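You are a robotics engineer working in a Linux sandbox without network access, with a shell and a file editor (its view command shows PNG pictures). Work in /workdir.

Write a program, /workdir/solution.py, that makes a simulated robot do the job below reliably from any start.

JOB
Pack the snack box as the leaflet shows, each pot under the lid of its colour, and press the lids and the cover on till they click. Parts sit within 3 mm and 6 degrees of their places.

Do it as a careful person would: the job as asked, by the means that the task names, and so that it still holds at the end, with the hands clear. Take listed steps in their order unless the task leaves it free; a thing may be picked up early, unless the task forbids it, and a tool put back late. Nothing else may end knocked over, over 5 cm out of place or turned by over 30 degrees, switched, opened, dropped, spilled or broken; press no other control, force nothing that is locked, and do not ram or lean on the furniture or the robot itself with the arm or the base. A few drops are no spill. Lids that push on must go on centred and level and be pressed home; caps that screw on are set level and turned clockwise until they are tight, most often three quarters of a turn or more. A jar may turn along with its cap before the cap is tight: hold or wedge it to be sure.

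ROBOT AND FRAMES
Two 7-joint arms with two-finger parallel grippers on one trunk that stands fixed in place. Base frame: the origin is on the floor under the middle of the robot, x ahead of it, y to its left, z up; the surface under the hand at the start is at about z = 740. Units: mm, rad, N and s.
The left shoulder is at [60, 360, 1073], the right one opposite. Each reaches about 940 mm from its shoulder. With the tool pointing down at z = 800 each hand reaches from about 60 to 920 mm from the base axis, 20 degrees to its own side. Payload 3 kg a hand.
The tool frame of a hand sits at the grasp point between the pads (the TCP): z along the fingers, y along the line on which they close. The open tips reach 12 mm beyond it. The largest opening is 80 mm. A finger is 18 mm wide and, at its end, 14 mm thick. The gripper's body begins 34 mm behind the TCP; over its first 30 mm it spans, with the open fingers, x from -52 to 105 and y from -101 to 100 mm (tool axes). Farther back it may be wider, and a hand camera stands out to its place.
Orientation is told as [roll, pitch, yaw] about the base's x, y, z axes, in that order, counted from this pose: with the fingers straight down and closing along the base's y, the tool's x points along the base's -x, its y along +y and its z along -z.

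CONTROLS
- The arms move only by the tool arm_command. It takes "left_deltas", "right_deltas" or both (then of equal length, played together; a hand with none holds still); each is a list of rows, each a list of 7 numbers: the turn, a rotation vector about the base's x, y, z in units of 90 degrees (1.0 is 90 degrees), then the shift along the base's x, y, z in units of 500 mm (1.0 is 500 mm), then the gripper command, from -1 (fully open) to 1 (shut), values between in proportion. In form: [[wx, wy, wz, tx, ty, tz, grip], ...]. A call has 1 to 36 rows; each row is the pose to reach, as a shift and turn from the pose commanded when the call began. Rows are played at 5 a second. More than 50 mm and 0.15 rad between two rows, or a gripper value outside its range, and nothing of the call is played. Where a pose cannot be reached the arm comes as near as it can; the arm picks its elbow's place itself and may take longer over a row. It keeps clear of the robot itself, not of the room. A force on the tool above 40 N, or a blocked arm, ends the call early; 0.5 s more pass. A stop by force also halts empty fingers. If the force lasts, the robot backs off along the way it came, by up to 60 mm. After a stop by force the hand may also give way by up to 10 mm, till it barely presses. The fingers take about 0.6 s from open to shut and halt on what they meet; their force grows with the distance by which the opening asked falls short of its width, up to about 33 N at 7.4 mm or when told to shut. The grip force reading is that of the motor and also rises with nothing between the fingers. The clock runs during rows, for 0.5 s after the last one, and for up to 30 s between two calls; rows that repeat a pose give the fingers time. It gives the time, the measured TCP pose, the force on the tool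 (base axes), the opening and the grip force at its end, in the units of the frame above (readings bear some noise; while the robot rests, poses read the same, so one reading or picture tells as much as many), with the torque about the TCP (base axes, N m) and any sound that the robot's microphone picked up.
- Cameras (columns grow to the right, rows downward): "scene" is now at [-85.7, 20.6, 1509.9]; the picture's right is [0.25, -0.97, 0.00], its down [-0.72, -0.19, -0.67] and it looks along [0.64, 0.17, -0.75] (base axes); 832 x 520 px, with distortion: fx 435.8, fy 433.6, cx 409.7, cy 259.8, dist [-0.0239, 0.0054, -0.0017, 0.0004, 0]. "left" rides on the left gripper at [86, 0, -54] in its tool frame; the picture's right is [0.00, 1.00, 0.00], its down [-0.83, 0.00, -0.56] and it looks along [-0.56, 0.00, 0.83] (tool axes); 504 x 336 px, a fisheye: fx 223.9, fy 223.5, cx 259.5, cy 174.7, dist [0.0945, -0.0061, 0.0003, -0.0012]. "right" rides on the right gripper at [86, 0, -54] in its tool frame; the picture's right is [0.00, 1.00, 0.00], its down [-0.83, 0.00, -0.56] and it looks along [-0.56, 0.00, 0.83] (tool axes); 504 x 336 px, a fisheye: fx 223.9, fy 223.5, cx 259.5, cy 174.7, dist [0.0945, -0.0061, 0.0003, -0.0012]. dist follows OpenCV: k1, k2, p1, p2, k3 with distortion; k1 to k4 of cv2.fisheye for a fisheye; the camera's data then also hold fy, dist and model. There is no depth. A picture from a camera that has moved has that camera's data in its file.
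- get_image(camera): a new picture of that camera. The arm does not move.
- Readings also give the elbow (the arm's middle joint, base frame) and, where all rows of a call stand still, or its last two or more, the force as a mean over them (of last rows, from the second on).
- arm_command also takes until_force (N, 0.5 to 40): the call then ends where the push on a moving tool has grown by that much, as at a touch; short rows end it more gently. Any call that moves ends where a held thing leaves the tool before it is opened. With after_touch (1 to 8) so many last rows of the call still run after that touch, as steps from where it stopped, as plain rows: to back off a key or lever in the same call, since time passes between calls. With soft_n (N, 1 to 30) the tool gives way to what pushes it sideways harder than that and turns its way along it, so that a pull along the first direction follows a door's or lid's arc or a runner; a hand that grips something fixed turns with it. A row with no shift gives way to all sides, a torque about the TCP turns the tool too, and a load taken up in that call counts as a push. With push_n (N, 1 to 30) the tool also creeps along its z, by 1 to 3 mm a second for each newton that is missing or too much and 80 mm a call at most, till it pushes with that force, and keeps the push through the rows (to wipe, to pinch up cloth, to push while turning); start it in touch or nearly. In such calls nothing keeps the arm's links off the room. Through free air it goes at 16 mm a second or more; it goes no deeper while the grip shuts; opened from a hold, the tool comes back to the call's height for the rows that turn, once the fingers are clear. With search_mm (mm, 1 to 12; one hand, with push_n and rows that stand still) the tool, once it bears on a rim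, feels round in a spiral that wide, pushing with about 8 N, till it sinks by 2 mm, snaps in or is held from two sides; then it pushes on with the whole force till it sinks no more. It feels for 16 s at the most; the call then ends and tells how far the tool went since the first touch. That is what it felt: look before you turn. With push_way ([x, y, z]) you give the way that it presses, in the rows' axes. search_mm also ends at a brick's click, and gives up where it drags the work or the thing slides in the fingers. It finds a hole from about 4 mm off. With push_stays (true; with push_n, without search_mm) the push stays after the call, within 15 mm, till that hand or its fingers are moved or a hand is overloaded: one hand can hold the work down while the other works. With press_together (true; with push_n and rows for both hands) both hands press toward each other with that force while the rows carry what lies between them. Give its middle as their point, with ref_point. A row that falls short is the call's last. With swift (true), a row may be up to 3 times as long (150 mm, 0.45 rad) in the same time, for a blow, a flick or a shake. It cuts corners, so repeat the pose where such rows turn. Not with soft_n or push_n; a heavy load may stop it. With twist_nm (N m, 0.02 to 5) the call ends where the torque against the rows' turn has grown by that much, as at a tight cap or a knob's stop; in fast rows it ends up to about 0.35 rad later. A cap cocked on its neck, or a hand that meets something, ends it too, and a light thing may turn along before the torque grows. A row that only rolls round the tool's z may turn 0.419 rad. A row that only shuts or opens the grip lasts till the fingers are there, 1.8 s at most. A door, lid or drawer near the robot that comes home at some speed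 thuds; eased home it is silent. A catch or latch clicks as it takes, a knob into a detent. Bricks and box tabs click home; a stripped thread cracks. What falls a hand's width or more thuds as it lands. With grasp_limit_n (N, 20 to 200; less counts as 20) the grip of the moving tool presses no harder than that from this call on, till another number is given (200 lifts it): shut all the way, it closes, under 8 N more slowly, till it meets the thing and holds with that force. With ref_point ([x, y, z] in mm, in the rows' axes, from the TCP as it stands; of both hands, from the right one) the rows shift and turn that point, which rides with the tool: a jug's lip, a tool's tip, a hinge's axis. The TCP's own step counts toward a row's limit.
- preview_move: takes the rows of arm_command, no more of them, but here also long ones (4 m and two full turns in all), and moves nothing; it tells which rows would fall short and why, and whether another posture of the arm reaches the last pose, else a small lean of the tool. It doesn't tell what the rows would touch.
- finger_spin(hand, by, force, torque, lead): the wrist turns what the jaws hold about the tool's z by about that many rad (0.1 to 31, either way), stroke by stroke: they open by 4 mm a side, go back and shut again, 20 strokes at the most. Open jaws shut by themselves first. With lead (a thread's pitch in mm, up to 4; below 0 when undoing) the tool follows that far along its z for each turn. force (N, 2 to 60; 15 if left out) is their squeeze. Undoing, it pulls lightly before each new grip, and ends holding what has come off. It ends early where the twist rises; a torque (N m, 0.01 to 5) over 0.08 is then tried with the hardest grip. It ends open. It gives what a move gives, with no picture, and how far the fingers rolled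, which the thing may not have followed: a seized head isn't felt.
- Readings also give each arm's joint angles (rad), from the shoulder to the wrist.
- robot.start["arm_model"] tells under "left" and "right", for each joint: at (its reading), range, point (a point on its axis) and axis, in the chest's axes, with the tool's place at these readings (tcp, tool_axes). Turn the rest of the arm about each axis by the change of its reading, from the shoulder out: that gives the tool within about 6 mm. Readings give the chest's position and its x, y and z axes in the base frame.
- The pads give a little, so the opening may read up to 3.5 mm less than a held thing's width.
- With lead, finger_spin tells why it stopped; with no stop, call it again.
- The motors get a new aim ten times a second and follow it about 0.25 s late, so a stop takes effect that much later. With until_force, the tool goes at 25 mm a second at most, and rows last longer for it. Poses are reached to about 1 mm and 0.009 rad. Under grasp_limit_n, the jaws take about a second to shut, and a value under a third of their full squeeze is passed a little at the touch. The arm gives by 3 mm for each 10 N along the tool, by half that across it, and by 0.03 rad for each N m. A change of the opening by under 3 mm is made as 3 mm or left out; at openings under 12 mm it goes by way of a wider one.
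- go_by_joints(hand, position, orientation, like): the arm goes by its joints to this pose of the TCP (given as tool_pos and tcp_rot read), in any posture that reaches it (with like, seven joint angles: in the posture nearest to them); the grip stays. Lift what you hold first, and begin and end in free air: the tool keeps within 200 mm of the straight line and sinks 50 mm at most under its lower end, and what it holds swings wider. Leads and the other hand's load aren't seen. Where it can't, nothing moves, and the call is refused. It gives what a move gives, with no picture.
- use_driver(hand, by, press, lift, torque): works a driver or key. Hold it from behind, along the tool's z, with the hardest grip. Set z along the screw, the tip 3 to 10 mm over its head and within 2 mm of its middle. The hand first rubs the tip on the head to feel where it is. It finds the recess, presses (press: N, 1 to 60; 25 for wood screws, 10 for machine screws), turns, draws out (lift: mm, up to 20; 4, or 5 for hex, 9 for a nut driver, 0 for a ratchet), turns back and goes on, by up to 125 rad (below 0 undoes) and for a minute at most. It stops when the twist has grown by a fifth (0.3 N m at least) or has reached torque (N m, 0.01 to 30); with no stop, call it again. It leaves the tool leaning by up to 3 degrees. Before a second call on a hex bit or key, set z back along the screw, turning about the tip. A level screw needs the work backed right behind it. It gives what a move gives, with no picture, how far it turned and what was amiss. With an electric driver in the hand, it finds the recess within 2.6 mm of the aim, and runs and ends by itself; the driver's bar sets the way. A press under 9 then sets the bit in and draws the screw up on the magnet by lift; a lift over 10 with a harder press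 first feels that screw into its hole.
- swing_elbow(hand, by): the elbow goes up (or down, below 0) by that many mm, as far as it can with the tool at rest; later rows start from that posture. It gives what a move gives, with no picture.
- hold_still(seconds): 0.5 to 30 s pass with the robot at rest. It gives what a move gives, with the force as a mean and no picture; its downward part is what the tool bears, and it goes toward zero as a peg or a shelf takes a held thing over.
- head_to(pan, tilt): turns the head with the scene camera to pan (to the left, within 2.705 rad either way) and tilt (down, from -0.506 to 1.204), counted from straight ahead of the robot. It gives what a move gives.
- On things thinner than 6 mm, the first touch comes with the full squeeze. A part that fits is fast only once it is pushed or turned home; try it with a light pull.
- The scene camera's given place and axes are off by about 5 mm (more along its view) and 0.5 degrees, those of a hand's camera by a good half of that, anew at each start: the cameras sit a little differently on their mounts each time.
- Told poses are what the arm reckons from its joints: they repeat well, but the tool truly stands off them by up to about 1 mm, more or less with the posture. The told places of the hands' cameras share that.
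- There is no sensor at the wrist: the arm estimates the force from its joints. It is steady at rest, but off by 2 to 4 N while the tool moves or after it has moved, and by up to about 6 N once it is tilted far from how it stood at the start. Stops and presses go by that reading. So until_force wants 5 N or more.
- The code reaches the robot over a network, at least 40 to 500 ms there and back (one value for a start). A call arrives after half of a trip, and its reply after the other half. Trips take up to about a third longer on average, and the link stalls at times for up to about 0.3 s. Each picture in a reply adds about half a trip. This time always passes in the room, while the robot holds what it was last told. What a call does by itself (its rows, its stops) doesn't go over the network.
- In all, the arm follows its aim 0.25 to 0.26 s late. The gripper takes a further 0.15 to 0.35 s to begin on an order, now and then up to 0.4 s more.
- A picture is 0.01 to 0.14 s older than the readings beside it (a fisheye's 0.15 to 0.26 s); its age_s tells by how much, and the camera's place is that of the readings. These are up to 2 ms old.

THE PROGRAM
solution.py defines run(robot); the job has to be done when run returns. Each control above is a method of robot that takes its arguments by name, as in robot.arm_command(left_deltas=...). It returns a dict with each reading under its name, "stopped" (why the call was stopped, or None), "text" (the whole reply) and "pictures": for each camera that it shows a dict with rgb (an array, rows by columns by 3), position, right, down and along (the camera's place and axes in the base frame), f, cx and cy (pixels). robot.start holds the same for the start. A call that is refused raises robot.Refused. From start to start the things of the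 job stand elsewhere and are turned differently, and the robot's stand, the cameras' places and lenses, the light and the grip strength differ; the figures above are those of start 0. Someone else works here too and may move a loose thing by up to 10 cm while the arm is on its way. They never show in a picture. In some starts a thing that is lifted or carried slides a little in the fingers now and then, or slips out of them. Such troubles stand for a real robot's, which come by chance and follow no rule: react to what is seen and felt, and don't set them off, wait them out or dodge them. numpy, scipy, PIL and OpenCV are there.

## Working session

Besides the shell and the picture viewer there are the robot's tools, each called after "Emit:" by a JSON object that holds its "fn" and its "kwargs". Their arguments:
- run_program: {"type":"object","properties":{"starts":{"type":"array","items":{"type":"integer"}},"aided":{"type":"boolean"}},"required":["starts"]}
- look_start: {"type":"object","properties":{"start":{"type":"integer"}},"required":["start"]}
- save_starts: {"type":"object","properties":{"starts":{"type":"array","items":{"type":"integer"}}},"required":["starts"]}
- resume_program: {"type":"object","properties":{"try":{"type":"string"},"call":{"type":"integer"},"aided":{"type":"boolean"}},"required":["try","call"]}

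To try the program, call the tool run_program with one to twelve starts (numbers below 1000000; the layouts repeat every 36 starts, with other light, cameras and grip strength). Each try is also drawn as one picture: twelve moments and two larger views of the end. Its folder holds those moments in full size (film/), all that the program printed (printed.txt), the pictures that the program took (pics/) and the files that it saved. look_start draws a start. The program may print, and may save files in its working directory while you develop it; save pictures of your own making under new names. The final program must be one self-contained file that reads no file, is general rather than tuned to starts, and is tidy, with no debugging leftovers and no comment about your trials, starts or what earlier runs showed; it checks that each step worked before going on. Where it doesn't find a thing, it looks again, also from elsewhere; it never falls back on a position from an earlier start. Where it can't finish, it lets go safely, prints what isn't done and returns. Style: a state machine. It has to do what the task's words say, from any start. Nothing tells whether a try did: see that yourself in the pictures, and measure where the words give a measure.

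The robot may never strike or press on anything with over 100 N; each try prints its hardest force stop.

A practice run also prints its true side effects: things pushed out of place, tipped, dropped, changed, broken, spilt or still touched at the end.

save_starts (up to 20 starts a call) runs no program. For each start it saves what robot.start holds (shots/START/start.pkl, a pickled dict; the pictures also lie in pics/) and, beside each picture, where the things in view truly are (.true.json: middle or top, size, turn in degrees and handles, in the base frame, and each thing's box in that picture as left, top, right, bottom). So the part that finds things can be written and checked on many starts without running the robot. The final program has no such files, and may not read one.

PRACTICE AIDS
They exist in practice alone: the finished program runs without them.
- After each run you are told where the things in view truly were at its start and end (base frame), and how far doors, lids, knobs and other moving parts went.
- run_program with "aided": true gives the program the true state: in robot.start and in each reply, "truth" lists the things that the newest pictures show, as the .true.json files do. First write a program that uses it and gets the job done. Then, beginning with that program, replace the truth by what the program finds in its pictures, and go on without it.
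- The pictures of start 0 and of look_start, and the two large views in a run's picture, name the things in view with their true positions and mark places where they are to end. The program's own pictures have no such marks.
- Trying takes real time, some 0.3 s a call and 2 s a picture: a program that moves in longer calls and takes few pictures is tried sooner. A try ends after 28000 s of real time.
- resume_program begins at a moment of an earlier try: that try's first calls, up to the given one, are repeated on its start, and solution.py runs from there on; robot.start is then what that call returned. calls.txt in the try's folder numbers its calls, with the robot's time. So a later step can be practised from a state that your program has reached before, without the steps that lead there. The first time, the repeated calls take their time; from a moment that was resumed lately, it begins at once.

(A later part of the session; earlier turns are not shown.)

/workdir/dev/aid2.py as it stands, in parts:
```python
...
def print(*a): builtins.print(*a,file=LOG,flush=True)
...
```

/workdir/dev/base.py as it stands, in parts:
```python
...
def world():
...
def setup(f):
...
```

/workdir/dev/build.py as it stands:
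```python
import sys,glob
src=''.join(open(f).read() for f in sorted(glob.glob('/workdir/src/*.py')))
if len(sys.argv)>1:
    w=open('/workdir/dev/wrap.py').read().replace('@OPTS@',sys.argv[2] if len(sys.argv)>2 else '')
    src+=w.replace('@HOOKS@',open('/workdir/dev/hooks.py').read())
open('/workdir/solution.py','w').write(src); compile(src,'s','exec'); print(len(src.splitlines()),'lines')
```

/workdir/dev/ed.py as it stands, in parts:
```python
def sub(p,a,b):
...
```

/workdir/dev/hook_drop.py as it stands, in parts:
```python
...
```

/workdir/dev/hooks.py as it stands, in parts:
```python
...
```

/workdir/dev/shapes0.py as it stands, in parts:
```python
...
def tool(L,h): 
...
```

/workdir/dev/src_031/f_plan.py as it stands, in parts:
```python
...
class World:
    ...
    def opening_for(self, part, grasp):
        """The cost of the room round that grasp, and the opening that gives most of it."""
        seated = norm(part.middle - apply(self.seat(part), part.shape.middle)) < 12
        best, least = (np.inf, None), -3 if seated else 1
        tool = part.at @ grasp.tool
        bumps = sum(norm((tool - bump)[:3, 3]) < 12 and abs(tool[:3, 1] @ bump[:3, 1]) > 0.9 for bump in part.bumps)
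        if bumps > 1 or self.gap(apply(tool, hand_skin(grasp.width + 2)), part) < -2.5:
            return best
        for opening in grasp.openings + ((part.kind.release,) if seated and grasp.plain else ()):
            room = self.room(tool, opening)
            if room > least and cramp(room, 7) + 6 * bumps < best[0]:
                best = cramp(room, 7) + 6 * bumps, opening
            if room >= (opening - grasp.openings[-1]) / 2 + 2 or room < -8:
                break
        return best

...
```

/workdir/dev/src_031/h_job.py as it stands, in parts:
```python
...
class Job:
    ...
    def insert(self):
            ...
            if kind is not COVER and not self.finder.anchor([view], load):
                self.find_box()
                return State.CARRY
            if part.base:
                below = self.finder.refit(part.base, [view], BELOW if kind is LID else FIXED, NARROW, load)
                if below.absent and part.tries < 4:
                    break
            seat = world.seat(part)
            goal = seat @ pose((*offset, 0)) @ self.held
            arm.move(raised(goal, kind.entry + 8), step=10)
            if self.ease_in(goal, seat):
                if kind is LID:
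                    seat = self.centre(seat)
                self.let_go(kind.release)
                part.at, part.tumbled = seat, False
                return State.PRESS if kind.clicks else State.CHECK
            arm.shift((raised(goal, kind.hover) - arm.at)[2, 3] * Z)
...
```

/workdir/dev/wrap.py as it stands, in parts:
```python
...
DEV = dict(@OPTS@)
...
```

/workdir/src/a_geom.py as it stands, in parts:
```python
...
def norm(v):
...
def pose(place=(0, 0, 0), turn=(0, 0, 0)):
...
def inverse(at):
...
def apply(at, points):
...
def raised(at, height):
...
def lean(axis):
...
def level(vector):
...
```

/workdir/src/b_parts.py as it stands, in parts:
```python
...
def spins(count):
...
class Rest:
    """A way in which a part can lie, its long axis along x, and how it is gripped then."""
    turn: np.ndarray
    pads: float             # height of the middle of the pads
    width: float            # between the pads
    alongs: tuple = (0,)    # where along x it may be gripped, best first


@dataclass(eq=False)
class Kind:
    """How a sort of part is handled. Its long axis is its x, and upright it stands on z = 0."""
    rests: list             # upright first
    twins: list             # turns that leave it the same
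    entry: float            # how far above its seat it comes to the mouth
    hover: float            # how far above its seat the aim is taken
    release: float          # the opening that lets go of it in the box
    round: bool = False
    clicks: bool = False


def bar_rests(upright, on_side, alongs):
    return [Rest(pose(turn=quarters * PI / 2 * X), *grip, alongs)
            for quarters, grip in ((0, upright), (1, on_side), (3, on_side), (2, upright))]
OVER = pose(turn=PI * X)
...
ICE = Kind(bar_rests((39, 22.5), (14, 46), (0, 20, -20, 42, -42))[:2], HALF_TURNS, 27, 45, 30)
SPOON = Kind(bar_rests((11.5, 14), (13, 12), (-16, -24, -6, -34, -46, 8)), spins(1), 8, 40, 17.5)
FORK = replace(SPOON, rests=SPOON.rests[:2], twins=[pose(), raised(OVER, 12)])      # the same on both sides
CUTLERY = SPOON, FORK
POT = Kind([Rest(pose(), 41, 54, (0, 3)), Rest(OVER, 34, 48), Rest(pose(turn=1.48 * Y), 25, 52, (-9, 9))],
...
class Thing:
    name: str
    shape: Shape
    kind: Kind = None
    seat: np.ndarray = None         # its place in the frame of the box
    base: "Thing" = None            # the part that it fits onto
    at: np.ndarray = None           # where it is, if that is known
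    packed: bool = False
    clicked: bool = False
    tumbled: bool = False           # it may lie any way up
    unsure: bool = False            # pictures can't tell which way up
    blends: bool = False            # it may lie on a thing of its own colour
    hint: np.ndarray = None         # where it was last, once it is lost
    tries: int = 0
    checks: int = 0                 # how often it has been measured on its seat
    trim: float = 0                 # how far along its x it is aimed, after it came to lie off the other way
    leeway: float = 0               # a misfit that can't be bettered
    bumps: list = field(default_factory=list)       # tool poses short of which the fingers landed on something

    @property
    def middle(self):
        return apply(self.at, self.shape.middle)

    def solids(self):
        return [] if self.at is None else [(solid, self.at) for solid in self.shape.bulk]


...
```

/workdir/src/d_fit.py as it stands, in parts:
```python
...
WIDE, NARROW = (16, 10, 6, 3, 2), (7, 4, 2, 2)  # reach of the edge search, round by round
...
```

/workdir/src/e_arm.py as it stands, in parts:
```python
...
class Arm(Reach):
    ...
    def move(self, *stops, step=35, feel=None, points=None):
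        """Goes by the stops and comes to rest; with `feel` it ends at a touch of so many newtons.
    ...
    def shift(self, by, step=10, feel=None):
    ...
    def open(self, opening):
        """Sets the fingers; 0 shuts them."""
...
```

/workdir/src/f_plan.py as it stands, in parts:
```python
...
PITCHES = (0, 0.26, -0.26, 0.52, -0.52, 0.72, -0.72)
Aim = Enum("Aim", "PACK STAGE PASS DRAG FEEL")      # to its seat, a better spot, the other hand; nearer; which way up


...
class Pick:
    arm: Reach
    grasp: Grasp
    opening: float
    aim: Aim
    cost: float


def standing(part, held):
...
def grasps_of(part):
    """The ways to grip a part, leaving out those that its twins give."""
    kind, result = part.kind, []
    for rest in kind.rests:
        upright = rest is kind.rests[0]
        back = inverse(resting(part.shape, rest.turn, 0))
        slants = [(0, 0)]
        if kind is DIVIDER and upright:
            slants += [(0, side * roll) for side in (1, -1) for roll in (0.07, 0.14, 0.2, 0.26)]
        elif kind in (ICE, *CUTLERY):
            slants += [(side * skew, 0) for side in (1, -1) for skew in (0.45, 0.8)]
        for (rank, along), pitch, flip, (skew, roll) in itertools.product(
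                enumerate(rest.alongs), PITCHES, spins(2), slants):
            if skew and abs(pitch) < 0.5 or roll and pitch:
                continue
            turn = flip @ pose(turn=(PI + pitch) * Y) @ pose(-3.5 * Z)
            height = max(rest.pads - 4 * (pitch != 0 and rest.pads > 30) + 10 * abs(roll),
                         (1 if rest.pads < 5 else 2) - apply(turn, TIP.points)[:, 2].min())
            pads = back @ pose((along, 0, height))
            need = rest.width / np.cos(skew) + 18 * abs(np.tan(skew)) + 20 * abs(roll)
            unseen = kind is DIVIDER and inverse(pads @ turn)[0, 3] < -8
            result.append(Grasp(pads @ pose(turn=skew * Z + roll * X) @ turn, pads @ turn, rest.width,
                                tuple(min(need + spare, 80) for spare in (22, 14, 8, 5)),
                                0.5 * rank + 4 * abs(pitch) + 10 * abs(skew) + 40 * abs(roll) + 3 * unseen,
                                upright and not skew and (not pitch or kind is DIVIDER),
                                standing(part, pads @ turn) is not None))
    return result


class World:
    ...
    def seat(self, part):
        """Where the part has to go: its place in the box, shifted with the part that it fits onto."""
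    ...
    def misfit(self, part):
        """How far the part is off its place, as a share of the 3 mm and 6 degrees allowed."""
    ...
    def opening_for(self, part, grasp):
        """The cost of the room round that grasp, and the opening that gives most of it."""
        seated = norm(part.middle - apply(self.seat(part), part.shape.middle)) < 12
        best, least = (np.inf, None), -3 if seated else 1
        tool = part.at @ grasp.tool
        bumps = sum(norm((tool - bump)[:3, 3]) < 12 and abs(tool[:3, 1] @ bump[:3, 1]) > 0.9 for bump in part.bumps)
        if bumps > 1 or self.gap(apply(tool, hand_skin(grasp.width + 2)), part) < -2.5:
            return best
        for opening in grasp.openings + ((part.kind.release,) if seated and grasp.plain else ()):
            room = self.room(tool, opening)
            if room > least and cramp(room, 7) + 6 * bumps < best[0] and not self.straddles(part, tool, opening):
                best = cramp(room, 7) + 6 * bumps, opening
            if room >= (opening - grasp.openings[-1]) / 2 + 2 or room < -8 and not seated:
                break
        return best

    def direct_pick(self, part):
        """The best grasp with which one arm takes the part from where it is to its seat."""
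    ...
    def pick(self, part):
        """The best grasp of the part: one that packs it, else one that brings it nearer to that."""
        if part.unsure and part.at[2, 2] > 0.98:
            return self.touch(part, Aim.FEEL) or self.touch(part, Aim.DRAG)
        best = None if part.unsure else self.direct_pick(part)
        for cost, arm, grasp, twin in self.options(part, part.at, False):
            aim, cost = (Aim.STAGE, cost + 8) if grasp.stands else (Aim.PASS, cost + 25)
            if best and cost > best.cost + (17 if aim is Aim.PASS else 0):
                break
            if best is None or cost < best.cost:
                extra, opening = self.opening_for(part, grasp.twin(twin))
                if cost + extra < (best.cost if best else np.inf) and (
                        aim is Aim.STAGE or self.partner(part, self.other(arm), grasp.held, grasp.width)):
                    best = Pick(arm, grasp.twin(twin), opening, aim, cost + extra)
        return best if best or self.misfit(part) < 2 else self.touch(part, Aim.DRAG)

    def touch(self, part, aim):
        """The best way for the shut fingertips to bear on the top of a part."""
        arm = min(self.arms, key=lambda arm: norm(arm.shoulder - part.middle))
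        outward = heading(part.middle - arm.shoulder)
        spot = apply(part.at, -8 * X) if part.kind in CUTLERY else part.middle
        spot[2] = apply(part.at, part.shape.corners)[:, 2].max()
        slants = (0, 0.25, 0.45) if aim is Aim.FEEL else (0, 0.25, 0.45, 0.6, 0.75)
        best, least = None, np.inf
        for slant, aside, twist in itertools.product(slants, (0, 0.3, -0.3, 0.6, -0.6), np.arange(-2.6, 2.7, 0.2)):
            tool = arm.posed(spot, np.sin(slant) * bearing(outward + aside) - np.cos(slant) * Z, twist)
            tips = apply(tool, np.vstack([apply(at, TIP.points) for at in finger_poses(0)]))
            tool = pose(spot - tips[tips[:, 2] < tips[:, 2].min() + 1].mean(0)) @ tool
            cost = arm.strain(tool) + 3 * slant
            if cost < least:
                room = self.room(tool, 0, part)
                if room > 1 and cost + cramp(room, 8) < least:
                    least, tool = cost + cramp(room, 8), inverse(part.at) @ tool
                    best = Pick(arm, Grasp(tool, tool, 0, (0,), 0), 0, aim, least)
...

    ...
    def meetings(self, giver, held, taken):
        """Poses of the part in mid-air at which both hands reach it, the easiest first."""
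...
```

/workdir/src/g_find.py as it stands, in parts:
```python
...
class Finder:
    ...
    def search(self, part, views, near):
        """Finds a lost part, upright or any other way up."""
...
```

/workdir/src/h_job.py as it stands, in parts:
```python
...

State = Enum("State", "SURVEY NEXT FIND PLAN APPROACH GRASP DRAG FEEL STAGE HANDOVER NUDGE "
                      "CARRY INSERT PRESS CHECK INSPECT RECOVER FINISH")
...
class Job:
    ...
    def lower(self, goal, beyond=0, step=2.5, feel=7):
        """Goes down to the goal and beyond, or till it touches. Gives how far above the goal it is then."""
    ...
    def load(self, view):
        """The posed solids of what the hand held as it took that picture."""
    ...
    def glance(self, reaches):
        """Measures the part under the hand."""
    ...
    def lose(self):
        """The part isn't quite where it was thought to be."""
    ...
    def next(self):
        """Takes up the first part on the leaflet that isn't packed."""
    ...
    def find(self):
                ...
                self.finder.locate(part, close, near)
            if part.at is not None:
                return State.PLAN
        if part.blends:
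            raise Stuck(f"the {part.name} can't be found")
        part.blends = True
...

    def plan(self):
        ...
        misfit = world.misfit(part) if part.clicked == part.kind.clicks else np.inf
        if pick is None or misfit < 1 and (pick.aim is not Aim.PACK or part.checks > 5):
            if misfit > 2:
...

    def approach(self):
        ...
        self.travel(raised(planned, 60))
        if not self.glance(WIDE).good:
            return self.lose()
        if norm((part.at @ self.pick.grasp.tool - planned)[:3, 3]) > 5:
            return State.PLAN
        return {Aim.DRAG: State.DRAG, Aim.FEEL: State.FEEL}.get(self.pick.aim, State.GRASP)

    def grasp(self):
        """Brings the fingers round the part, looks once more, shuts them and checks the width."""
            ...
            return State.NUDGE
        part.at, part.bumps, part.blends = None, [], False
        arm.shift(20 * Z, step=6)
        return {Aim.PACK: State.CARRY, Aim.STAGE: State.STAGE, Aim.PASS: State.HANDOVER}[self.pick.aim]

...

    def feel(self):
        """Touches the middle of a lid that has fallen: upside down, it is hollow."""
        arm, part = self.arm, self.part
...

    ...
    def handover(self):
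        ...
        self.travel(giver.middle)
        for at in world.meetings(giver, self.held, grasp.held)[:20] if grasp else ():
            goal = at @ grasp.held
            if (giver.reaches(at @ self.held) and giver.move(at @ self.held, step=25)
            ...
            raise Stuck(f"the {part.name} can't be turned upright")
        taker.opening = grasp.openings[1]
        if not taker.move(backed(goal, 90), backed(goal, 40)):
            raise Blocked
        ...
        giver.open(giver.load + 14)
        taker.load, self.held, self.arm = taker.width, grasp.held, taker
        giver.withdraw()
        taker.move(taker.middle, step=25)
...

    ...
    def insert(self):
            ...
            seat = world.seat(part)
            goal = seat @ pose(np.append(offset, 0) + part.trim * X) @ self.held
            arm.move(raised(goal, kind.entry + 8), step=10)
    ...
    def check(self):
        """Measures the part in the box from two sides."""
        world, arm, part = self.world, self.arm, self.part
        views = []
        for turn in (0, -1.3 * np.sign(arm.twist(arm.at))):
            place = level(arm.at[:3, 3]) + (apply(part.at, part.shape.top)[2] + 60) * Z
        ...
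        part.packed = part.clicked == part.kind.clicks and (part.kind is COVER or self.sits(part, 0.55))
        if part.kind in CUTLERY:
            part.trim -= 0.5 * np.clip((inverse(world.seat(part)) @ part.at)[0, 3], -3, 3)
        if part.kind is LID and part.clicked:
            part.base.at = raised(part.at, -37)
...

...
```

View /workdir/runs/040_start29/film.png

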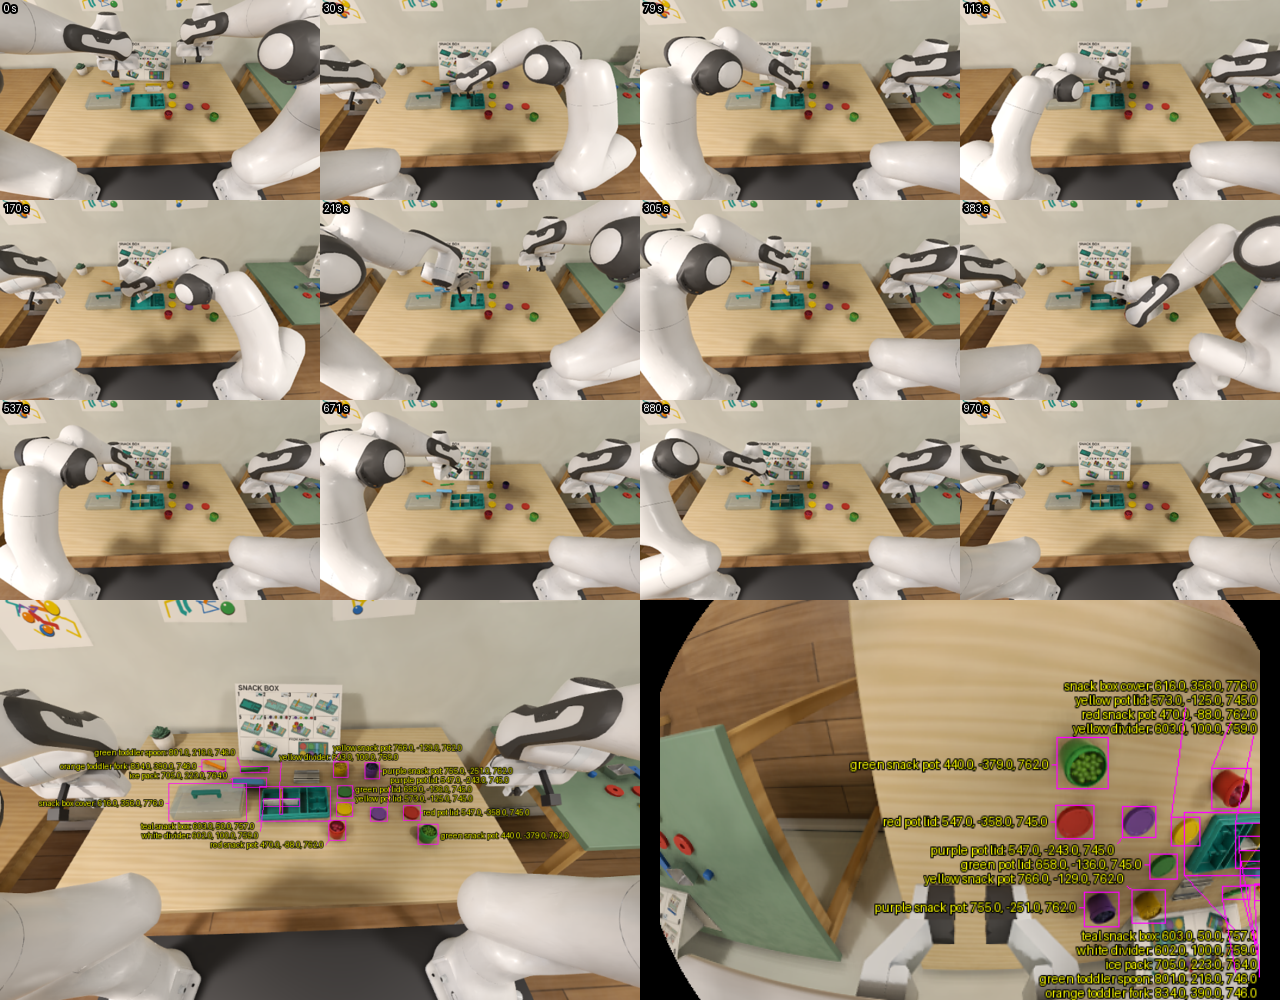

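```bash
cd /workdir && sed -n 273,292p runs/040_start29/log.txt | cut -c1-150; cat dev/t_v.py; echo; sed -n '/^RECOVER fork/,$p' runs/040_start13/log.txt | cut -c1-150 | sed -n 18,42p; echo; grep -n "HANDOVER red pot" -A9 runs/040_start3/log.txt | cut -c1-190 | head -40
```

```text
NEXT ice pack left #206 t496
PLAN ice pack left #206 t496
  pick DRAG left c1 lean0 slack140 open0 [0.2 20.7 51.7]
APPROACH ice pack left #206 t496
    #207 l 12 d [95.2 153.4 -16.7] -> [704.9 223.4 858.6] F [-0.6 0.9 -0.2] w 0.0 J [0.3 0.6 -0.1]  
   fit ice pack v[68] s0.48 n90 moved [-4.7 0.8 -0.1] err [-5.3 0.1 -0.1] yaw 4.9 tilt 36/35 
FIND ice pack left #208 t502
    #209 l 21 d [-30.0 -58.2 73.5] -> [674.2 165.5 932.7] F [0.1 1.7 0.3] w 0.0 J [0.8 0.5 -0.5]  
    #211 l 15 d [-34.1 71.4 -0.0] -> [640.1 236.8 933.1] F [0.7 -0.3 -0.6] w 0.0 J [0.5 0.3 -0.4]  
    #213 l 15 d [59.8 52.0 -0.1] -> [700.5 288.9 932.5] F [-0.5 -0.2 -0.9] w 0.0 J [0.3 0.4 -0.2]  
   locate ice pack True tumbled [0.43 0.40 0.40 0.43 0.44 0.41 0.34 0.21 0.21 0.44 0.71 0.58 0.57 0.56 0.72 0.62 0.72 0.35 0.56 0.56 0.00] err [-0.6 0
    #215 l 6 d [4.7 -45.0 -65.8] -> [704.9 243.7 866.6] F [-1.1 0.4 0.8] w 0.0 J [0.3 0.6 -0.1]  
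    #217 l 16 d [-20.6 -16.4 0.0] -> [684.7 227.3 866.9] F [-0.8 0.6 -1.2] w 0.0 J [0.6 0.6 -0.4]  
    #219 l 16 d [12.6 -23.1 -0.0] -> [697.2 203.6 867.2] F [-1.0 0.3 -0.6] w 0.0 J [0.8 0.7 -0.6]  
   locate ice pack True tumbled [0.33 0.33 0.37 0.34 0.38 0.34 0.37 0.30 0.23 0.29 0.48 0.46 0.73 0.72 0.73 0.72 0.73 0.39 0.19 0.20 0.72 0.00] err [-
PLAN ice pack left #220 t528
  pick DRAG left c1 lean0 slack140 open0 [0.3 20.8 51.7]
APPROACH ice pack left #220 t528
    #221 l 22 d [7.6 19.5 -7.6] -> [704.6 223.7 859.1] F [0.3 -0.5 0.8] w 0.0 J [0.4 0.6 -0.2]  
   fit ice pack v[75] s0.46 n89 moved [-4.7 0.7 -0.1] err [-5.2 0.1 -0.2] yaw 5.0 tilt 36/35 
exec(open('/workdir/dev/base.py').read())
V,F=load(sys.argv[1]); idx=[int(a) for a in sys.argv[2:]]
mosaic([np.clip(V[i].rgb*1.1,0,255).astype(np.uint8) for i in idx],3)

   fit fork v[104] s0.88 n135 moved [-0.3 0.2 0.0] err [-2.9 -0.2 0.4] yaw -5.6 tilt 25/24 
DRAG fork left #335 t814
    #336 l 4 d [-0.3 0.2 -45.0] -> [691.7 28.7 819.6] F [0.2 -0.8 0.0] w 0.0 J [0.2 0.8 0.3]  
    #337 l 17 d [-0.0 -0.0 -29.0] -> [692.0 28.4 792.8] F [-1.4 -2.7 2.7] w 0.0 J [0.3 0.9 0.3]  
  LOW -11.9
    #338 l 11 d [14.7 37.2 -1.5] -> [706.7 65.7 788.8] F [-0.7 -0.6 -1.3] w 0.0 J [0.2 0.9 0.3]  
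    #339 l 8 d [0.0 0.0 50.0] -> [706.0 66.1 838.9] F [0.1 -0.4 -1.7] w 0.0 J [0.2 0.8 0.3]  
FIND fork left #339 t826
    #340 l 8 d [14.1 59.4 100.3] -> [720.2 125.5 939.5] F [-0.4 -0.3 0.3] w 0.0 J [0.0 0.6 0.4]  
    #342 l 15 d [-69.4 -37.1 -0.1] -> [650.9 88.3 939.4] F [-0.4 0.8 -0.7] w 0.0 J [0.2 0.5 0.2]  
    #344 l 15 d [17.1 -76.9 -0.1] -> [668.4 11.5 938.8] F [0.7 -0.9 0.4] w 0.0 J [0.5 0.6 0.0]  
   locate fork True tumbled [0.15 0.14 0.08 0.11 0.12 0.19 0.18 0.09 0.11 0.13 0.55 0.51 0.77 0.42 0.49 0.78 0.50 0.78 0.57 0.42 0.00] err [-2.3 -0.0 
    #346 l 6 d [14.1 -4.3 -65.2] -> [682.5 6.5 873.7] F [0.2 -0.1 -0.2] w 0.0 J [0.5 0.7 0.0]  
    #348 l 16 d [-5.4 25.6 0.0] -> [677.0 32.6 874.2] F [0.8 -0.5 -1.1] w 0.0 J [0.3 0.7 0.3]  
    #350 l 16 d [24.2 9.6 -0.1] -> [700.9 42.1 874.2] F [0.0 0.2 -0.2] w 0.0 J [0.1 0.8 0.5]  
   fit box v[108, 109, 110] s0.87 n525 moved [0.6 -0.1 -0.3] err [-1.0 -1.0 -0.6] yaw -0.3 tilt 0/0 
   locate fork True tumbled [0.16 0.09 0.12 0.10 0.10 0.09 0.12 0.10 0.07 0.10 0.51 0.39 0.35 0.73 0.72 0.33 0.73 0.43 0.51 0.41 0.73 0.00] err [-1.6 
PLAN fork left #351 t852
  pick DRAG left c2 lean0 slack86 open0 [4.9 10.9 37.9]
APPROACH fork left #351 t852
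    #352 l 9 d [-9.1 -14.7 -10.1] -> [692.5 27.2 863.3] F [-0.7 -0.1 0.5] w 0.0 J [0.2 0.8 0.4]  
   fit fork v[111] s0.89 n132 moved [-1.1 0.8 0.0] err [-2.7 0.3 0.3] yaw -5.0 tilt 24/24 
DRAG fork left #353 t860
    #354 l 4 d [-1.3 0.8 -44.8] -> [690.9 28.2 819.0] F [0.1 -0.7 -0.8] w 0.0 J [0.2 0.9 0.4]  
    #355 l 17 d [-0.0 -0.0 -29.0] -> [690.8 28.3 791.9] F [-1.6 0.9 3.9] w 0.0 J [0.2 0.9 0.4]  

715:HANDOVER red pot right #507 t1254
716-    #508 r 23 d [47.4 -335.8 221.6] -> [569.8 -360.1 1010.0] F [0.3 0.3 0.7] w 49.0 J [0.4 -0.0 -0.4]  
717-  UNWIND
718-    #510 r 22 d [-140.1 359.9 -49.5] -> [480.0 -0.0 960.2] F [-0.7 -0.3 1.4] w 49.0 J [0.4 0.2 0.3]  
719-    preview {}
720-    #512 r 16 d [6.4 -13.8 -6.9] -> [486.4 -13.8 953.7] F [-0.5 0.7 0.3] w 49.0 J [-0.1 0.2 0.5]  
721-    preview {}
722-    #514 l 24 d [30.1 -326.6 8.3] -> [430.1 193.5 1008.5] F [-4.6 1.2 0.6] w 68.1 J [0.3 -0.5 0.0]  
723-    #515 l 12 d [28.7 -148.2 -21.9] -> [458.4 45.2 986.1] F [-5.5 0.9 2.3] w 68.1 J [2.2 -0.9 -1.6]  
724-   fit red pot v[175] s0.89 n132 moved [1.3 0.5 0.6] err [0.8 -0.5 0.4] tilt 63/62 
--
733:HANDOVER red pot right #523 t1301
734-    #524 r 18 d [-6.4 13.9 -43.4] -> [479.9 0.0 959.9] F [-0.9 -0.4 -0.2] w 49.0 J [0.3 0.2 0.4]  
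735-    preview {}
736-    #526 r 16 d [6.4 -13.8 -6.9] -> [486.0 -14.1 953.3] F [0.0 -0.3 2.0] w 49.0 J [-0.2 0.3 0.6]  
737-    preview {}
738-    #528 l 24 d [30.1 -326.5 8.4] -> [430.0 192.9 1008.7] F [-4.9 0.6 1.8] w 67.6 J [1.2 -0.7 -1.0]  
739-    #529 l 12 d [28.7 -148.1 -21.9] -> [458.5 45.6 986.3] F [-5.1 1.4 1.4] w 67.6 J [2.2 -0.8 -1.7]  
740-   fit red pot v[176] s0.90 n134 moved [0.7 0.6 0.2] err [-0.1 -1.1 -0.1] tilt 61/62 
741-    #531 l 3 d [1.8 -8.7 -5.3] -> [461.4 36.5 980.9] F [-4.7 0.3 2.7] w 67.6 J [2.3 -0.8 -1.7]  
742-    #532 l 10 d [12.0 -23.2 -14.4] -> [459.6 34.3 980.0] F [-4.7 -0.2 1.8] w 67.6 J [2.3 -0.8 -1.7]  
--
749:HANDOVER red pot right #537 t1342
750-    #538 r 18 d [-6.1 13.8 -43.1] -> [480.4 -0.6 960.3] F [-0.2 -0.3 0.8] w 49.0 J [0.2 0.2 0.5]  
751-    preview {}
752-    #540 r 16 d [6.3 -13.6 -7.0] -> [486.8 -13.4 953.1] F [1.4 -0.2 2.6] w 49.0 J [-0.3 0.3 0.8]  
753-    preview {}
754-    #542 l 24 d [30.1 -326.5 8.3] -> [430.5 193.8 1008.0] F [-3.8 0.5 1.5] w 68.1 J [1.2 -0.7 -1.0]  
755-    #543 l 12 d [28.5 -148.3 -21.7] -> [458.9 45.1 986.3] F [-4.7 0.4 2.0] w 68.1 J [2.2 -0.8 -1.7]  
756-   fit red pot v[177] s0.89 n133 moved [1.2 0.3 0.3] err [0.7 -0.7 0.2] tilt 61/62 
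757-    #545 l 3 d [2.4 -8.1 -5.2] -> [461.8 36.8 981.2] F [-4.2 0.6 2.8] w 68.1 J [2.3 -0.8 -1.7]  
758-    #546 l 10 d [12.1 -23.2 -14.4] -> [462.0 36.6 981.1] F [-4.0 0.5 2.9] w 68.1 J [2.3 -0.8 -1.7]  
--
765:HANDOVER red pot right #551 t1383
766-    #552 r 18 d [-6.4 13.7 -43.2] -> [480.5 -0.3 960.3] F [-2.1 -0.5 0.1] w 49.0 J [0.1 0.2 0.6]  
767-    preview {}
768-    #554 r 16 d [6.2 -13.7 -7.0] -> [486.5 -13.7 953.1] F [0.0 -0.1 2.0] w 49.0 J [-0.5 0.4 1.1]  
769-    preview {}
770-    #556 l 24 d [30.1 -326.6 8.5] -> [430.4 193.0 1008.0] F [-3.2 0.6 2.2] w 67.4 J [1.2 -0.7 -1.0]  
771-    #557 l 12 d [28.6 -148.1 -21.7] -> [458.9 44.6 986.1] F [-5.3 0.7 3.2] w 67.4 J [2.2 -0.8 -1.7]  
```

```bash
cd /workdir && python3 dev/t_v.py 040_start13 108 109 111 && cp v/a.png v/b1.png && python3 dev/t_v.py 040_start29 66 68 73 && python3 -c "
import cv2,numpy as np
cv2.imwrite('/workdir/v/b.png',np.vstack([cv2.imread('/workdir/v/b1.png'),cv2.imread('/workdir/v/a.png')]))" && cat src/a_geom.py | sed -n 95,171p
```

```text
def grid(xs, ys, step, z=0.0):
    return np.stack(np.meshgrid(np.arange(*xs, step), np.arange(*ys, step), z), -1).reshape(-1, 3)


class Solid:
    """The convex hull of some points."""

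    def __init__(self, points):
        self.points = np.asarray(points, float)
        hull = ConvexHull(self.points)
        facet, corner = np.nonzero(hull.neighbors > np.arange(len(hull.simplices))[:, None])
        sides = hull.equations[[facet, hull.neighbors[facet, corner]]]
        ends = hull.simplices[facet[:, None], (corner[:, None] + [1, 2]) % 3]
        bent = dot(sides[0, :, :3], sides[1, :, :3]) < 1 - 1e-7
        self.sides, self.edges = sides[:, bent], ends[bent]
        self.planes = np.unique(hull.equations.round(5), axis=0)
        self.low, self.high = self.points.min(0), self.points.max(0)
        self.middle = self.points.mean(0)
        self.radius = norm(self.points - self.middle).max()

    def gap(self, points):
        """How far each point is outside, at least; negative inside."""
        return (points @ self.planes[:, :3].T + self.planes[:, 3]).max(-1)

    def outline(self, eye, step):
        """Points of the outline seen from the eye, `step` rad apart, and their outward normals."""
        front = self.sides @ np.append(eye, 1) > 0
        a, b = self.points[self.edges[front[0] != front[1]].T] - eye
        arcs = norm(unit(a) - unit(b))
        marks = np.arange(step / 2, arcs.sum(), step)
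        edge = np.searchsorted(arcs.cumsum(), marks)
        share = ((arcs.cumsum()[edge] - marks) / arcs[edge])[:, None]
        points = eye + share * a[edge] + (1 - share) * b[edge]
        normals = unit(np.cross(a[edge], b[edge]))
        return points, normals * np.sign(dot(normals, points - self.middle))[:, None]

    def entry(self, eye, points):
        """Where the ray from the eye (0) through each point (1) enters; inf where it misses."""
        result = np.full(len(points), np.inf)
        near = norm(np.cross(unit(points - eye), self.middle - eye)) < self.radius
        if near.any():
            slope = (points[near] - eye) @ self.planes[:, :3].T + 1e-12
            cross = -(self.planes @ np.append(eye, 1)) / slope
            enter = np.where(slope < 0, cross, 0).max(1)
            leave = np.where(slope > 0, cross, np.inf).min(1)
            result[near] = np.where(np.maximum(enter, 0) < leave, enter, np.inf)
        return result


def block(xs, ys, zs, radius=0.0):
    """Points of a cuboid with rounded edges."""
    ball = unit(np.array([v for v in itertools.product((0, 0.5, 1), repeat=3) if max(v) == 1]))
    corners = []
    for signs in itertools.product((0, 1), repeat=3):
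        way = 2 * np.array(signs) - 1
        corner = np.array([span[s] for span, s in zip((xs, ys, zs), signs)]) - way * radius
        corners.append(corner + way * radius * ball if radius else [corner])
    return np.vstack(corners)


def lathe(*profile, half=(0, 0), at=(0, 0)):
    """Points of rings (radius, z), drawn apart into rounded oblongs by `half`."""
    ways = np.array([bearing(a)[:2] for a in (np.arange(40) + 0.5) * PI / 20])
    return np.vstack([np.column_stack([r * ways + np.sign(ways) * half + at, np.full(40, z)])
                      for r, z in profile])


def solid_gap(points, solids, least=30.0):
    """The least distance, up to `least`, from the points to the (solid, pose) pairs."""
    for solid, at in solids:
        local = apply(inverse(at), points)
        reach = max(least, 0)
        local = local[((local > solid.low - reach) & (local < solid.high + reach)).all(1)]
        if len(local):
            least = min(least, solid.gap(local).min())
    return least
```

View /workdir/v/b.png

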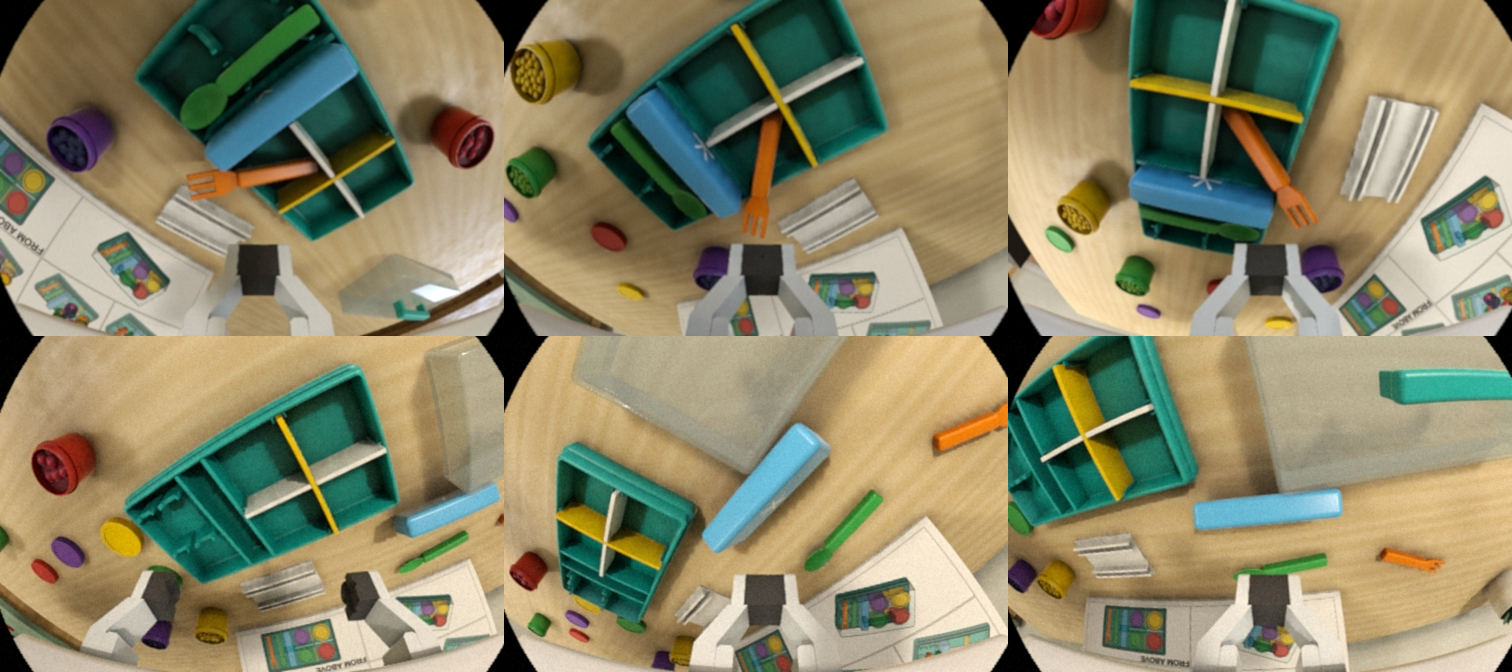

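```bash
cd /workdir && cat > dev/t43.py <<'E'
import glob,re,numpy as np
rows=[]
for f in sorted(glob.glob('/workdir/runs/0[34]*/log.txt')):
    L=open(f).read().split('\n'); last={}; nud=None; pick=None
    for i,l in enumerate(L):
        if l.startswith('  pick'): pick=l
        if l.startswith('NUDGE'): nud=i
        m=re.match(r'  (RESULT|INSPECT) (\w+ lid) (\w+) misfit (\S+)(?: seen \[(\S+) (\S+) \S+\])?',l)
        if m:
            if m[1]=='RESULT' and nud is not None:
                off=re.findall(r'\[(\S+) (\S+) \S+\]',pick)[-1]
                low=[x for x in L[nud:i] if 'LOW' in x][0].split()[1]
                print(f.split('/')[-2],m[2][:3],last.get(m[2]),'->',m[4],m[5],m[6],'along %.0f'%np.hypot(*map(float,off)),re.search(r'lean\d+',pick)[0],re.search(r'open\d+',pick)[0],'low',low,[re.search(r' w (\S+)',x)[1] for x in L[nud:nud+7] if ' w ' in x][::3])
                nud=None
            last[m[2]]=m[4]
E
python3 dev/t43.py | cut -c1-120 | tail -60
```

```text
030_start111 gre 0.64 -> 0.38 0.6 0.9 along 3 lean0 open78 low -0.1 ['54.3', '61.3']
030_start118 pur 0.69 -> 0.36 -1.0 0.4 along 3 lean1 open64 low 0.4 ['53.9', '60.9']
030_start121 pur 0.81 -> 1.21 -1.5 3.3 along 3 lean0 open64 low 0.5 ['54.1', '61.1']
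030_start121 pur 1.21 -> 1.29 -1.6 3.6 along 3 lean1 open78 low 0.6 ['54.1', '61.1']
030_start121 pur 1.29 -> 0.32 0.9 -0.4 along 3 lean1 open78 low 1.2 ['53.8', '60.8']
031_start19 red 0.76 -> 0.74 1.8 1.3 along 0 lean0 open70 low 0.3 ['54.5', '60.5']
031_start19 red 0.74 -> 0.33 -0.8 -0.6 along 0 lean1 open70 low 0.0 ['54.5', '61.3']
031_start19 gre 0.87 -> 0.16 0.4 0.1 along 3 lean0 open64 low 0.5 ['54.5', '60.5']
031_start19 yel 0.66 -> 0.21 0.6 -0.2 along 0 lean0 open78 low -0.0 ['54.5', '60.5']
031_start19 pur 1.01 -> 0.72 -2.2 0.2 along 3 lean1 open60 low 0.5 ['54.5', '60.5']
031_start19 pur 0.72 -> 0.53 -0.6 -1.5 along 3 lean0 open70 low 0.4 ['54.5', '60.5']
031_start2 red 0.73 -> 0.38 -0.2 1.1 along 0 lean0 open78 low -0.1 ['54.6', '60.5']
031_start2 yel 0.61 -> 0.34 0.8 0.8 along 0 lean1 open78 low 0.6 ['54.2', '61.2']
031_start22 yel 0.80 -> 1.02 -2.3 2.1 along 0 lean1 open78 low 0.6 ['54.7', '60.6']
031_start22 yel 1.02 -> 0.50 1.5 0.2 along 0 lean0 open78 low 0.0 ['54.6', '60.5']
034_start11 pur 1.10 -> 0.49 -1.4 -0.4 along 0 lean1 open78 low 0.3 ['54.5', '60.6']
035_start122 red 0.65 -> 0.60 -1.4 -1.2 along 0 lean1 open78 low 0.8 ['54.2', '61.2']
035_start123 gre 0.91 -> 1.01 -2.0 2.2 along 0 lean1 open78 low 0.3 ['54.7', '60.6']
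035_start123 gre 1.01 -> 0.29 -0.8 0.0 along 0 lean1 open78 low 0.2 ['54.6', '60.6']
035_start124 red 0.73 -> 0.24 -0.5 0.5 along 0 lean0 open70 low 0.3 ['54.2', '61.4']
035_start124 pur 0.70 -> 0.36 1.0 0.6 along 3 lean0 open78 low 0.4 ['53.9', '60.8']
035_start125 red 0.73 -> 0.26 0.4 0.6 along 0 lean0 open78 low 0.4 ['54.3', '61.3']
035_start126 gre 0.83 -> 0.56 0.9 -1.5 along 3 lean0 open70 low 0.2 ['54.0', '61.0']
038_start125 red 0.75 -> 0.36 1.1 -0.1 along 0 lean0 open78 low -0.2 ['54.0', '61.0']
038_start141 red 0.59 -> 0.16 -0.3 -0.3 along 0 lean1 open70 low 0.3 ['54.6', '60.6']
038_start141 yel 0.77 -> 0.52 -1.3 -0.7 along 0 lean0 open70 low 0.4 ['54.6', '60.6']
039_start141 gre 0.82 -> 1.38 -3.8 -1.8 along 3 lean0 open70 low 1.4 ['54.3', '61.2']
039_start141 gre 1.38 -> 0.37 -0.8 0.7 along 0 lean1 open70 low 1.4 ['54.6', '60.6']
039_start141 yel 0.70 -> 0.82 2.2 -1.2 along 0 lean1 open78 low 0.2 ['54.3', '61.2']
039_start141 yel 0.82 -> 0.09 0.3 -0.1 along 0 lean1 open78 low 0.3 ['54.0', '61.2']
039_start20 pur 0.63 -> 0.16 0.5 0.1 along 3 lean1 open64 low 0.4 ['54.0', '61.0']
040_start3 red 0.75 -> 0.90 -2.4 0.9 along 0 lean1 open70 low 0.6 ['54.3', '61.4']
040_start3 red 0.90 -> 0.44 -0.7 1.0 along 0 lean2 open70 low 0.6 ['54.3', '61.4']
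040_start3 yel 0.85 -> 0.57 1.6 0.6 along 0 lean1 open78 low -0.1 ['54.1', '61.0']
040_start3 pur 0.87 -> 0.27 -0.0 -0.8 along 0 lean1 open70 low 0.5 ['54.3', '61.2']
040_start35 gre 0.58 -> 0.61 -1.1 1.5 along 0 lean1 open60 low -0.3 ['54.3', '61.3']
040_start35 gre 0.61 -> 0.38 -1.2 -0.1 along 3 lean1 open78 low 1.0 ['54.6', '60.5']
040_start35 yel 1.11 -> 1.24 3.1 -2.0 along 3 lean1 open78 low 0.5 ['54.3', '61.3']
040_start35 yel 1.24 -> 0.66 1.5 1.5 along 0 lean1 open70 low 0.1 ['54.0', '61.0']
040_start35 yel 0.66 -> 0.42 1.3 -0.2 along 0 lean1 open70 low 0.9 ['54.3', '61.3']
040_start35 pur 0.78 -> 0.28 -0.8 -0.0 along 3 lean1 open70 low 0.4 ['54.3', '61.3']
```

```bash
cd /workdir && rm -rf dev/src_040 && cp -r src dev/src_040 && python3 - <<'E'
exec(open('/workdir/dev/ed.py').read())
B,F,H='src/b_parts.py','src/f_plan.py','src/h_job.py'
sub(F," or room < -8 and not seated:"," or room < -8:")
# spare grasps
sub(B,"""    alongs: tuple = (0,)    # where along x it may be gripped, best first
""","""    alongs: tuple = (0,)    # where along x it may be gripped, best first
    cost: float = 0
""")
sub(B,"""    clicks: bool = False


def bar_rests""","""    clicks: bool = False
    spares: tuple = ()      # further grips, for when the usual ones can't be got at


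def bar_rests""")
sub(B,"""SPOON = Kind(bar_rests((11.5, 14), (13, 12), (-16, -24, -6, -34, -46, 8)), spins(1), 8, 40, 17.5)
FORK = replace(SPOON, rests=SPOON.rests[:2], twins=[pose(), raised(OVER, 12)])      # the same on both sides
""","""BY_HEAD = tuple(Rest(turn, 11.5, 22.5, (36, 42), 25) for turn in (pose(), OVER))
SPOON = Kind(bar_rests((11.5, 14), (13, 12), (-16, -24, -6, -34, -46, 8)), spins(1), 8, 40, 17.5, spares=BY_HEAD)
FORK = replace(SPOON, rests=SPOON.rests[:2], spares=BY_HEAD[:1], twins=[pose(), raised(OVER, 12)])      # has no back
""")
sub(B,"""    trim: float = 0                 # how far along its x it is aimed, after it came to lie off the other way
""","")
sub(B,"""    hint: np.ndarray = None         # where it was last, once it is lost
""","""    steady: bool = False            # it was sought, and found just where it had been
    hint: np.ndarray = None         # where it was last, once it is lost
""")
sub(F,"    for rest in kind.rests:\n        upright","    for rest in (*kind.rests, *kind.spares):\n        upright")
sub(F,"""                                0.5 * rank + 4 * abs(pitch) + 10 * abs(skew) + 40 * abs(roll) + 3 * unseen,""",
"""                                rest.cost + 0.5 * rank + 4 * abs(pitch) + 10 * abs(skew) + 40 * abs(roll) + 3 * unseen,""")
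sub(F,"""Aim = Enum("Aim", "PACK STAGE PASS DRAG FEEL")      # to its seat, a better spot, the other hand; nearer; which way up
""","""# A part is taken to its seat, a better spot or the other hand; drawn nearer or into place; or felt for its way up.
Aim = Enum("Aim", "PACK STAGE PASS DRAG SLIDE FEEL")
""")
sub(F,"""    aim: Aim
    cost: float
""","""    aim: Aim
    cost: float
    way: np.ndarray = None  # how far the part is to slide
""")
sub(F,"""        best = None if part.unsure else self.direct_pick(part)
""","""        off = apply(inverse(self.seat(part)), part.at[:3, 3])
        if part.kind in CUTLERY and not part.tumbled and abs(off[0]) > 1 and self.misfit(part) < 1.3:
            slide = self.touch(part, Aim.SLIDE)
            if slide:
                return replace(slide, way=-off[0] * level(part.at[:3, 0]))
        best = None if part.unsure else self.direct_pick(part)
""")
sub(F,"""        spot[2] = apply(part.at, part.shape.corners)[:, 2].max()
        slants = (0, 0.25, 0.45) if aim is Aim.FEEL else (0, 0.25, 0.45, 0.6, 0.75)
""","""        own = apply(part.at, part.shape.skin)
        spot[2] = own[norm(level(own - spot)) < 14, 2].max()
        slants = (0, 0.25, 0.45, 0.6, 0.75) if aim is Aim.DRAG else (0, 0.25, 0.45)
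""")
sub(H,'''APPROACH GRASP DRAG FEEL STAGE HANDOVER NUDGE "''','''APPROACH GRASP DRAG SLIDE FEEL STAGE HANDOVER NUDGE "''')
sub(H,"""            if part.at is not None:
                return State.PLAN
        if part.blends:""","""            if part.at is not None:
                part.steady = part.hint is not None and norm(part.middle - part.hint) < 3
                return State.PLAN
        if part.blends:""")
sub(H,"(pick.aim is not Aim.PACK or part.checks > 5)","(pick.aim not in (Aim.PACK, Aim.SLIDE) or part.checks > 5)")
sub(H,"""        if not self.glance(WIDE).good:
            return self.lose()
""","""        seen = self.glance(WIDE)
        if seen.absent or not (seen.good or part.steady):
            return self.lose()
""")
sub(H,"""        return {Aim.DRAG: State.DRAG, Aim.FEEL: State.FEEL}.get(self.pick.aim, State.GRASP)""",
"""        return {Aim.DRAG: State.DRAG, Aim.SLIDE: State.SLIDE, Aim.FEEL: State.FEEL}.get(self.pick.aim, State.GRASP)""")
sub(H,"        part.at, part.bumps, part.blends = None, [], False\n","        part.at, part.bumps, part.blends, part.steady = None, [], False, False\n")
sub(H,'''    def feel(self):
''','''    def slide(self):
        """Draws a spoon or fork along its rests to the middle, under the fingertips."""
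        arm, part = self.arm, self.part
        goal = part.at @ self.pick.grasp.tool
        arm.move(raised(goal, 10))
        if self.lower(goal, 8, step=1.6) < 4:
            arm.shift(-1.5 * Z)
            arm.shift(self.pick.way, step=1)
        arm.shift(50 * Z, step=6)
        part.at = self.world.seat(part)
        return State.CHECK

    def feel(self):
''')
sub(H,"""        for at in world.meetings(giver, self.held, grasp.held)[:20] if grasp else ():
""","""        meetings = world.meetings(giver, self.held, grasp.held)[:20] if grasp else []
        tried = 3 * len(part.bumps)
        for at in meetings[tried:] + meetings[:tried]:
""")
sub(H,"""        taker.opening = grasp.openings[1]
""","""        part.bumps.append(goal)
        taker.opening = grasp.openings[1]
""")
sub(H,"""        taker.load, self.held, self.arm = taker.width, grasp.held, taker
""","""        taker.load, self.held, self.arm, part.bumps = taker.width, grasp.held, taker, []
""")
sub(H,"goal = seat @ pose(np.append(offset, 0) + part.trim * X) @ self.held","goal = seat @ pose((*offset, 0)) @ self.held")
sub(H,"""        if part.kind in CUTLERY:
            part.trim -= 0.5 * np.clip((inverse(world.seat(part)) @ part.at)[0, 3], -3, 3)
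""","")
sub(H,"""        world, arm, part = self.world, self.arm, self.part
        views = []
        for turn in (0, -1.3""","""        arm, part, views = self.arm, self.part, []
        for turn in (0, -1.3""")
E
awk 'length>120{print FILENAME": "FNR}' src/*.py; sed -n '/def check/,/def sits/p' src/h_job.py | grep -c "world"
cd dev && cat > t44.py <<'E'
exec(open('base.py').read())
V,F=load('040_start13')
k=next(i for i,f in enumerate(F) if f[0]=='fork' and f[1]==[111])
W,t=setup(F[k]); t.tumbled=True
for p in W.parts[:4]: p.packed=True
t0=time.time(); pk=W.pick(t); tool=t.at@pk.grasp.tool; print(pk.aim,pk.cost,pk.opening,pk.grasp.held[:3,3].round(),np.degrees(lean(-tool[:3,2])),time.time()-t0)
d=W.touch(t,Aim.DRAG); print((t.at@d.grasp.tool)[:3,3])
t.tumbled=False; t.at=W.seat(t)@pose(2*X); pk=W.pick(t); print(pk.aim,pk.way,pk.cost)
t.at=W.seat(t); t.packed=True; t=W.parts[3]; t.packed=False; t.at=W.seat(t)@pose(-2*X); pk=W.pick(t); print(pk.aim,pk.way,pk.cost,pk.grasp.tool[:3,3])
for p in W.parts:
    own=p.shape.skin
    for r in p.kind.rests:
        o=apply(r.turn,own); sp=apply(r.turn,-8*X if p.kind in CUTLERY else p.shape.middle)
        print(p.name[:8],'%.1f'%(o[norm(level(o-sp))<14,2].max()-apply(r.turn,p.shape.corners)[:,2].max()),end='; ')
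E
python3 t44.py
```

```text
0
Aim.STAGE 44.914491886148284 47.682577838007276 [44.  0. 17.] 8.705412728252265 1.8597137928009033
[691.95133251  27.41639963 791.84693469]
Aim.SLIDE [-1.99773126 -0.09520312 -0.        ] 1.2483848064933505
Aim.SLIDE [1.99773126 0.09520312 0.        ] 1.2965702037934983 [-7.97017071  0.08040123 24.01343438]
white di -0.1; white di -0.0; white di -0.0; white di -0.2; yellow d -0.1; yellow d -0.0; yellow d -0.0; yellow d -0.2; ice pack 0.0; ice pack 0.0; spoon 0.0; spoon -4.4; spoon -4.4; spoon -0.0; fork 0.0; fork -3.9; red pot 0.0; red pot -0.0; red pot -0.4; green po 0.0; green po -0.0; green po -0.4; yellow p 0.0; yellow p -0.0; yellow p -0.4; purple p 0.0; purple p -0.0; purple p -0.4; red lid 0.0; red lid -0.0; green li 0.0; green li -0.0; yellow l 0.0; yellow l -0.0; purple l 0.0; purple l -0.0; cover 0.0; 
```

```bash
cd /workdir && cp dev/hook_drop.py dev/hooks.py && cat >> dev/hooks.py <<'E'
def _before_plan(job):
    if job.part.name == DEV.get('stop'): raise SystemExit
E
python3 dev/build.py dev "seed=7, stop='green pot'"
```

```text
2145 lines
```

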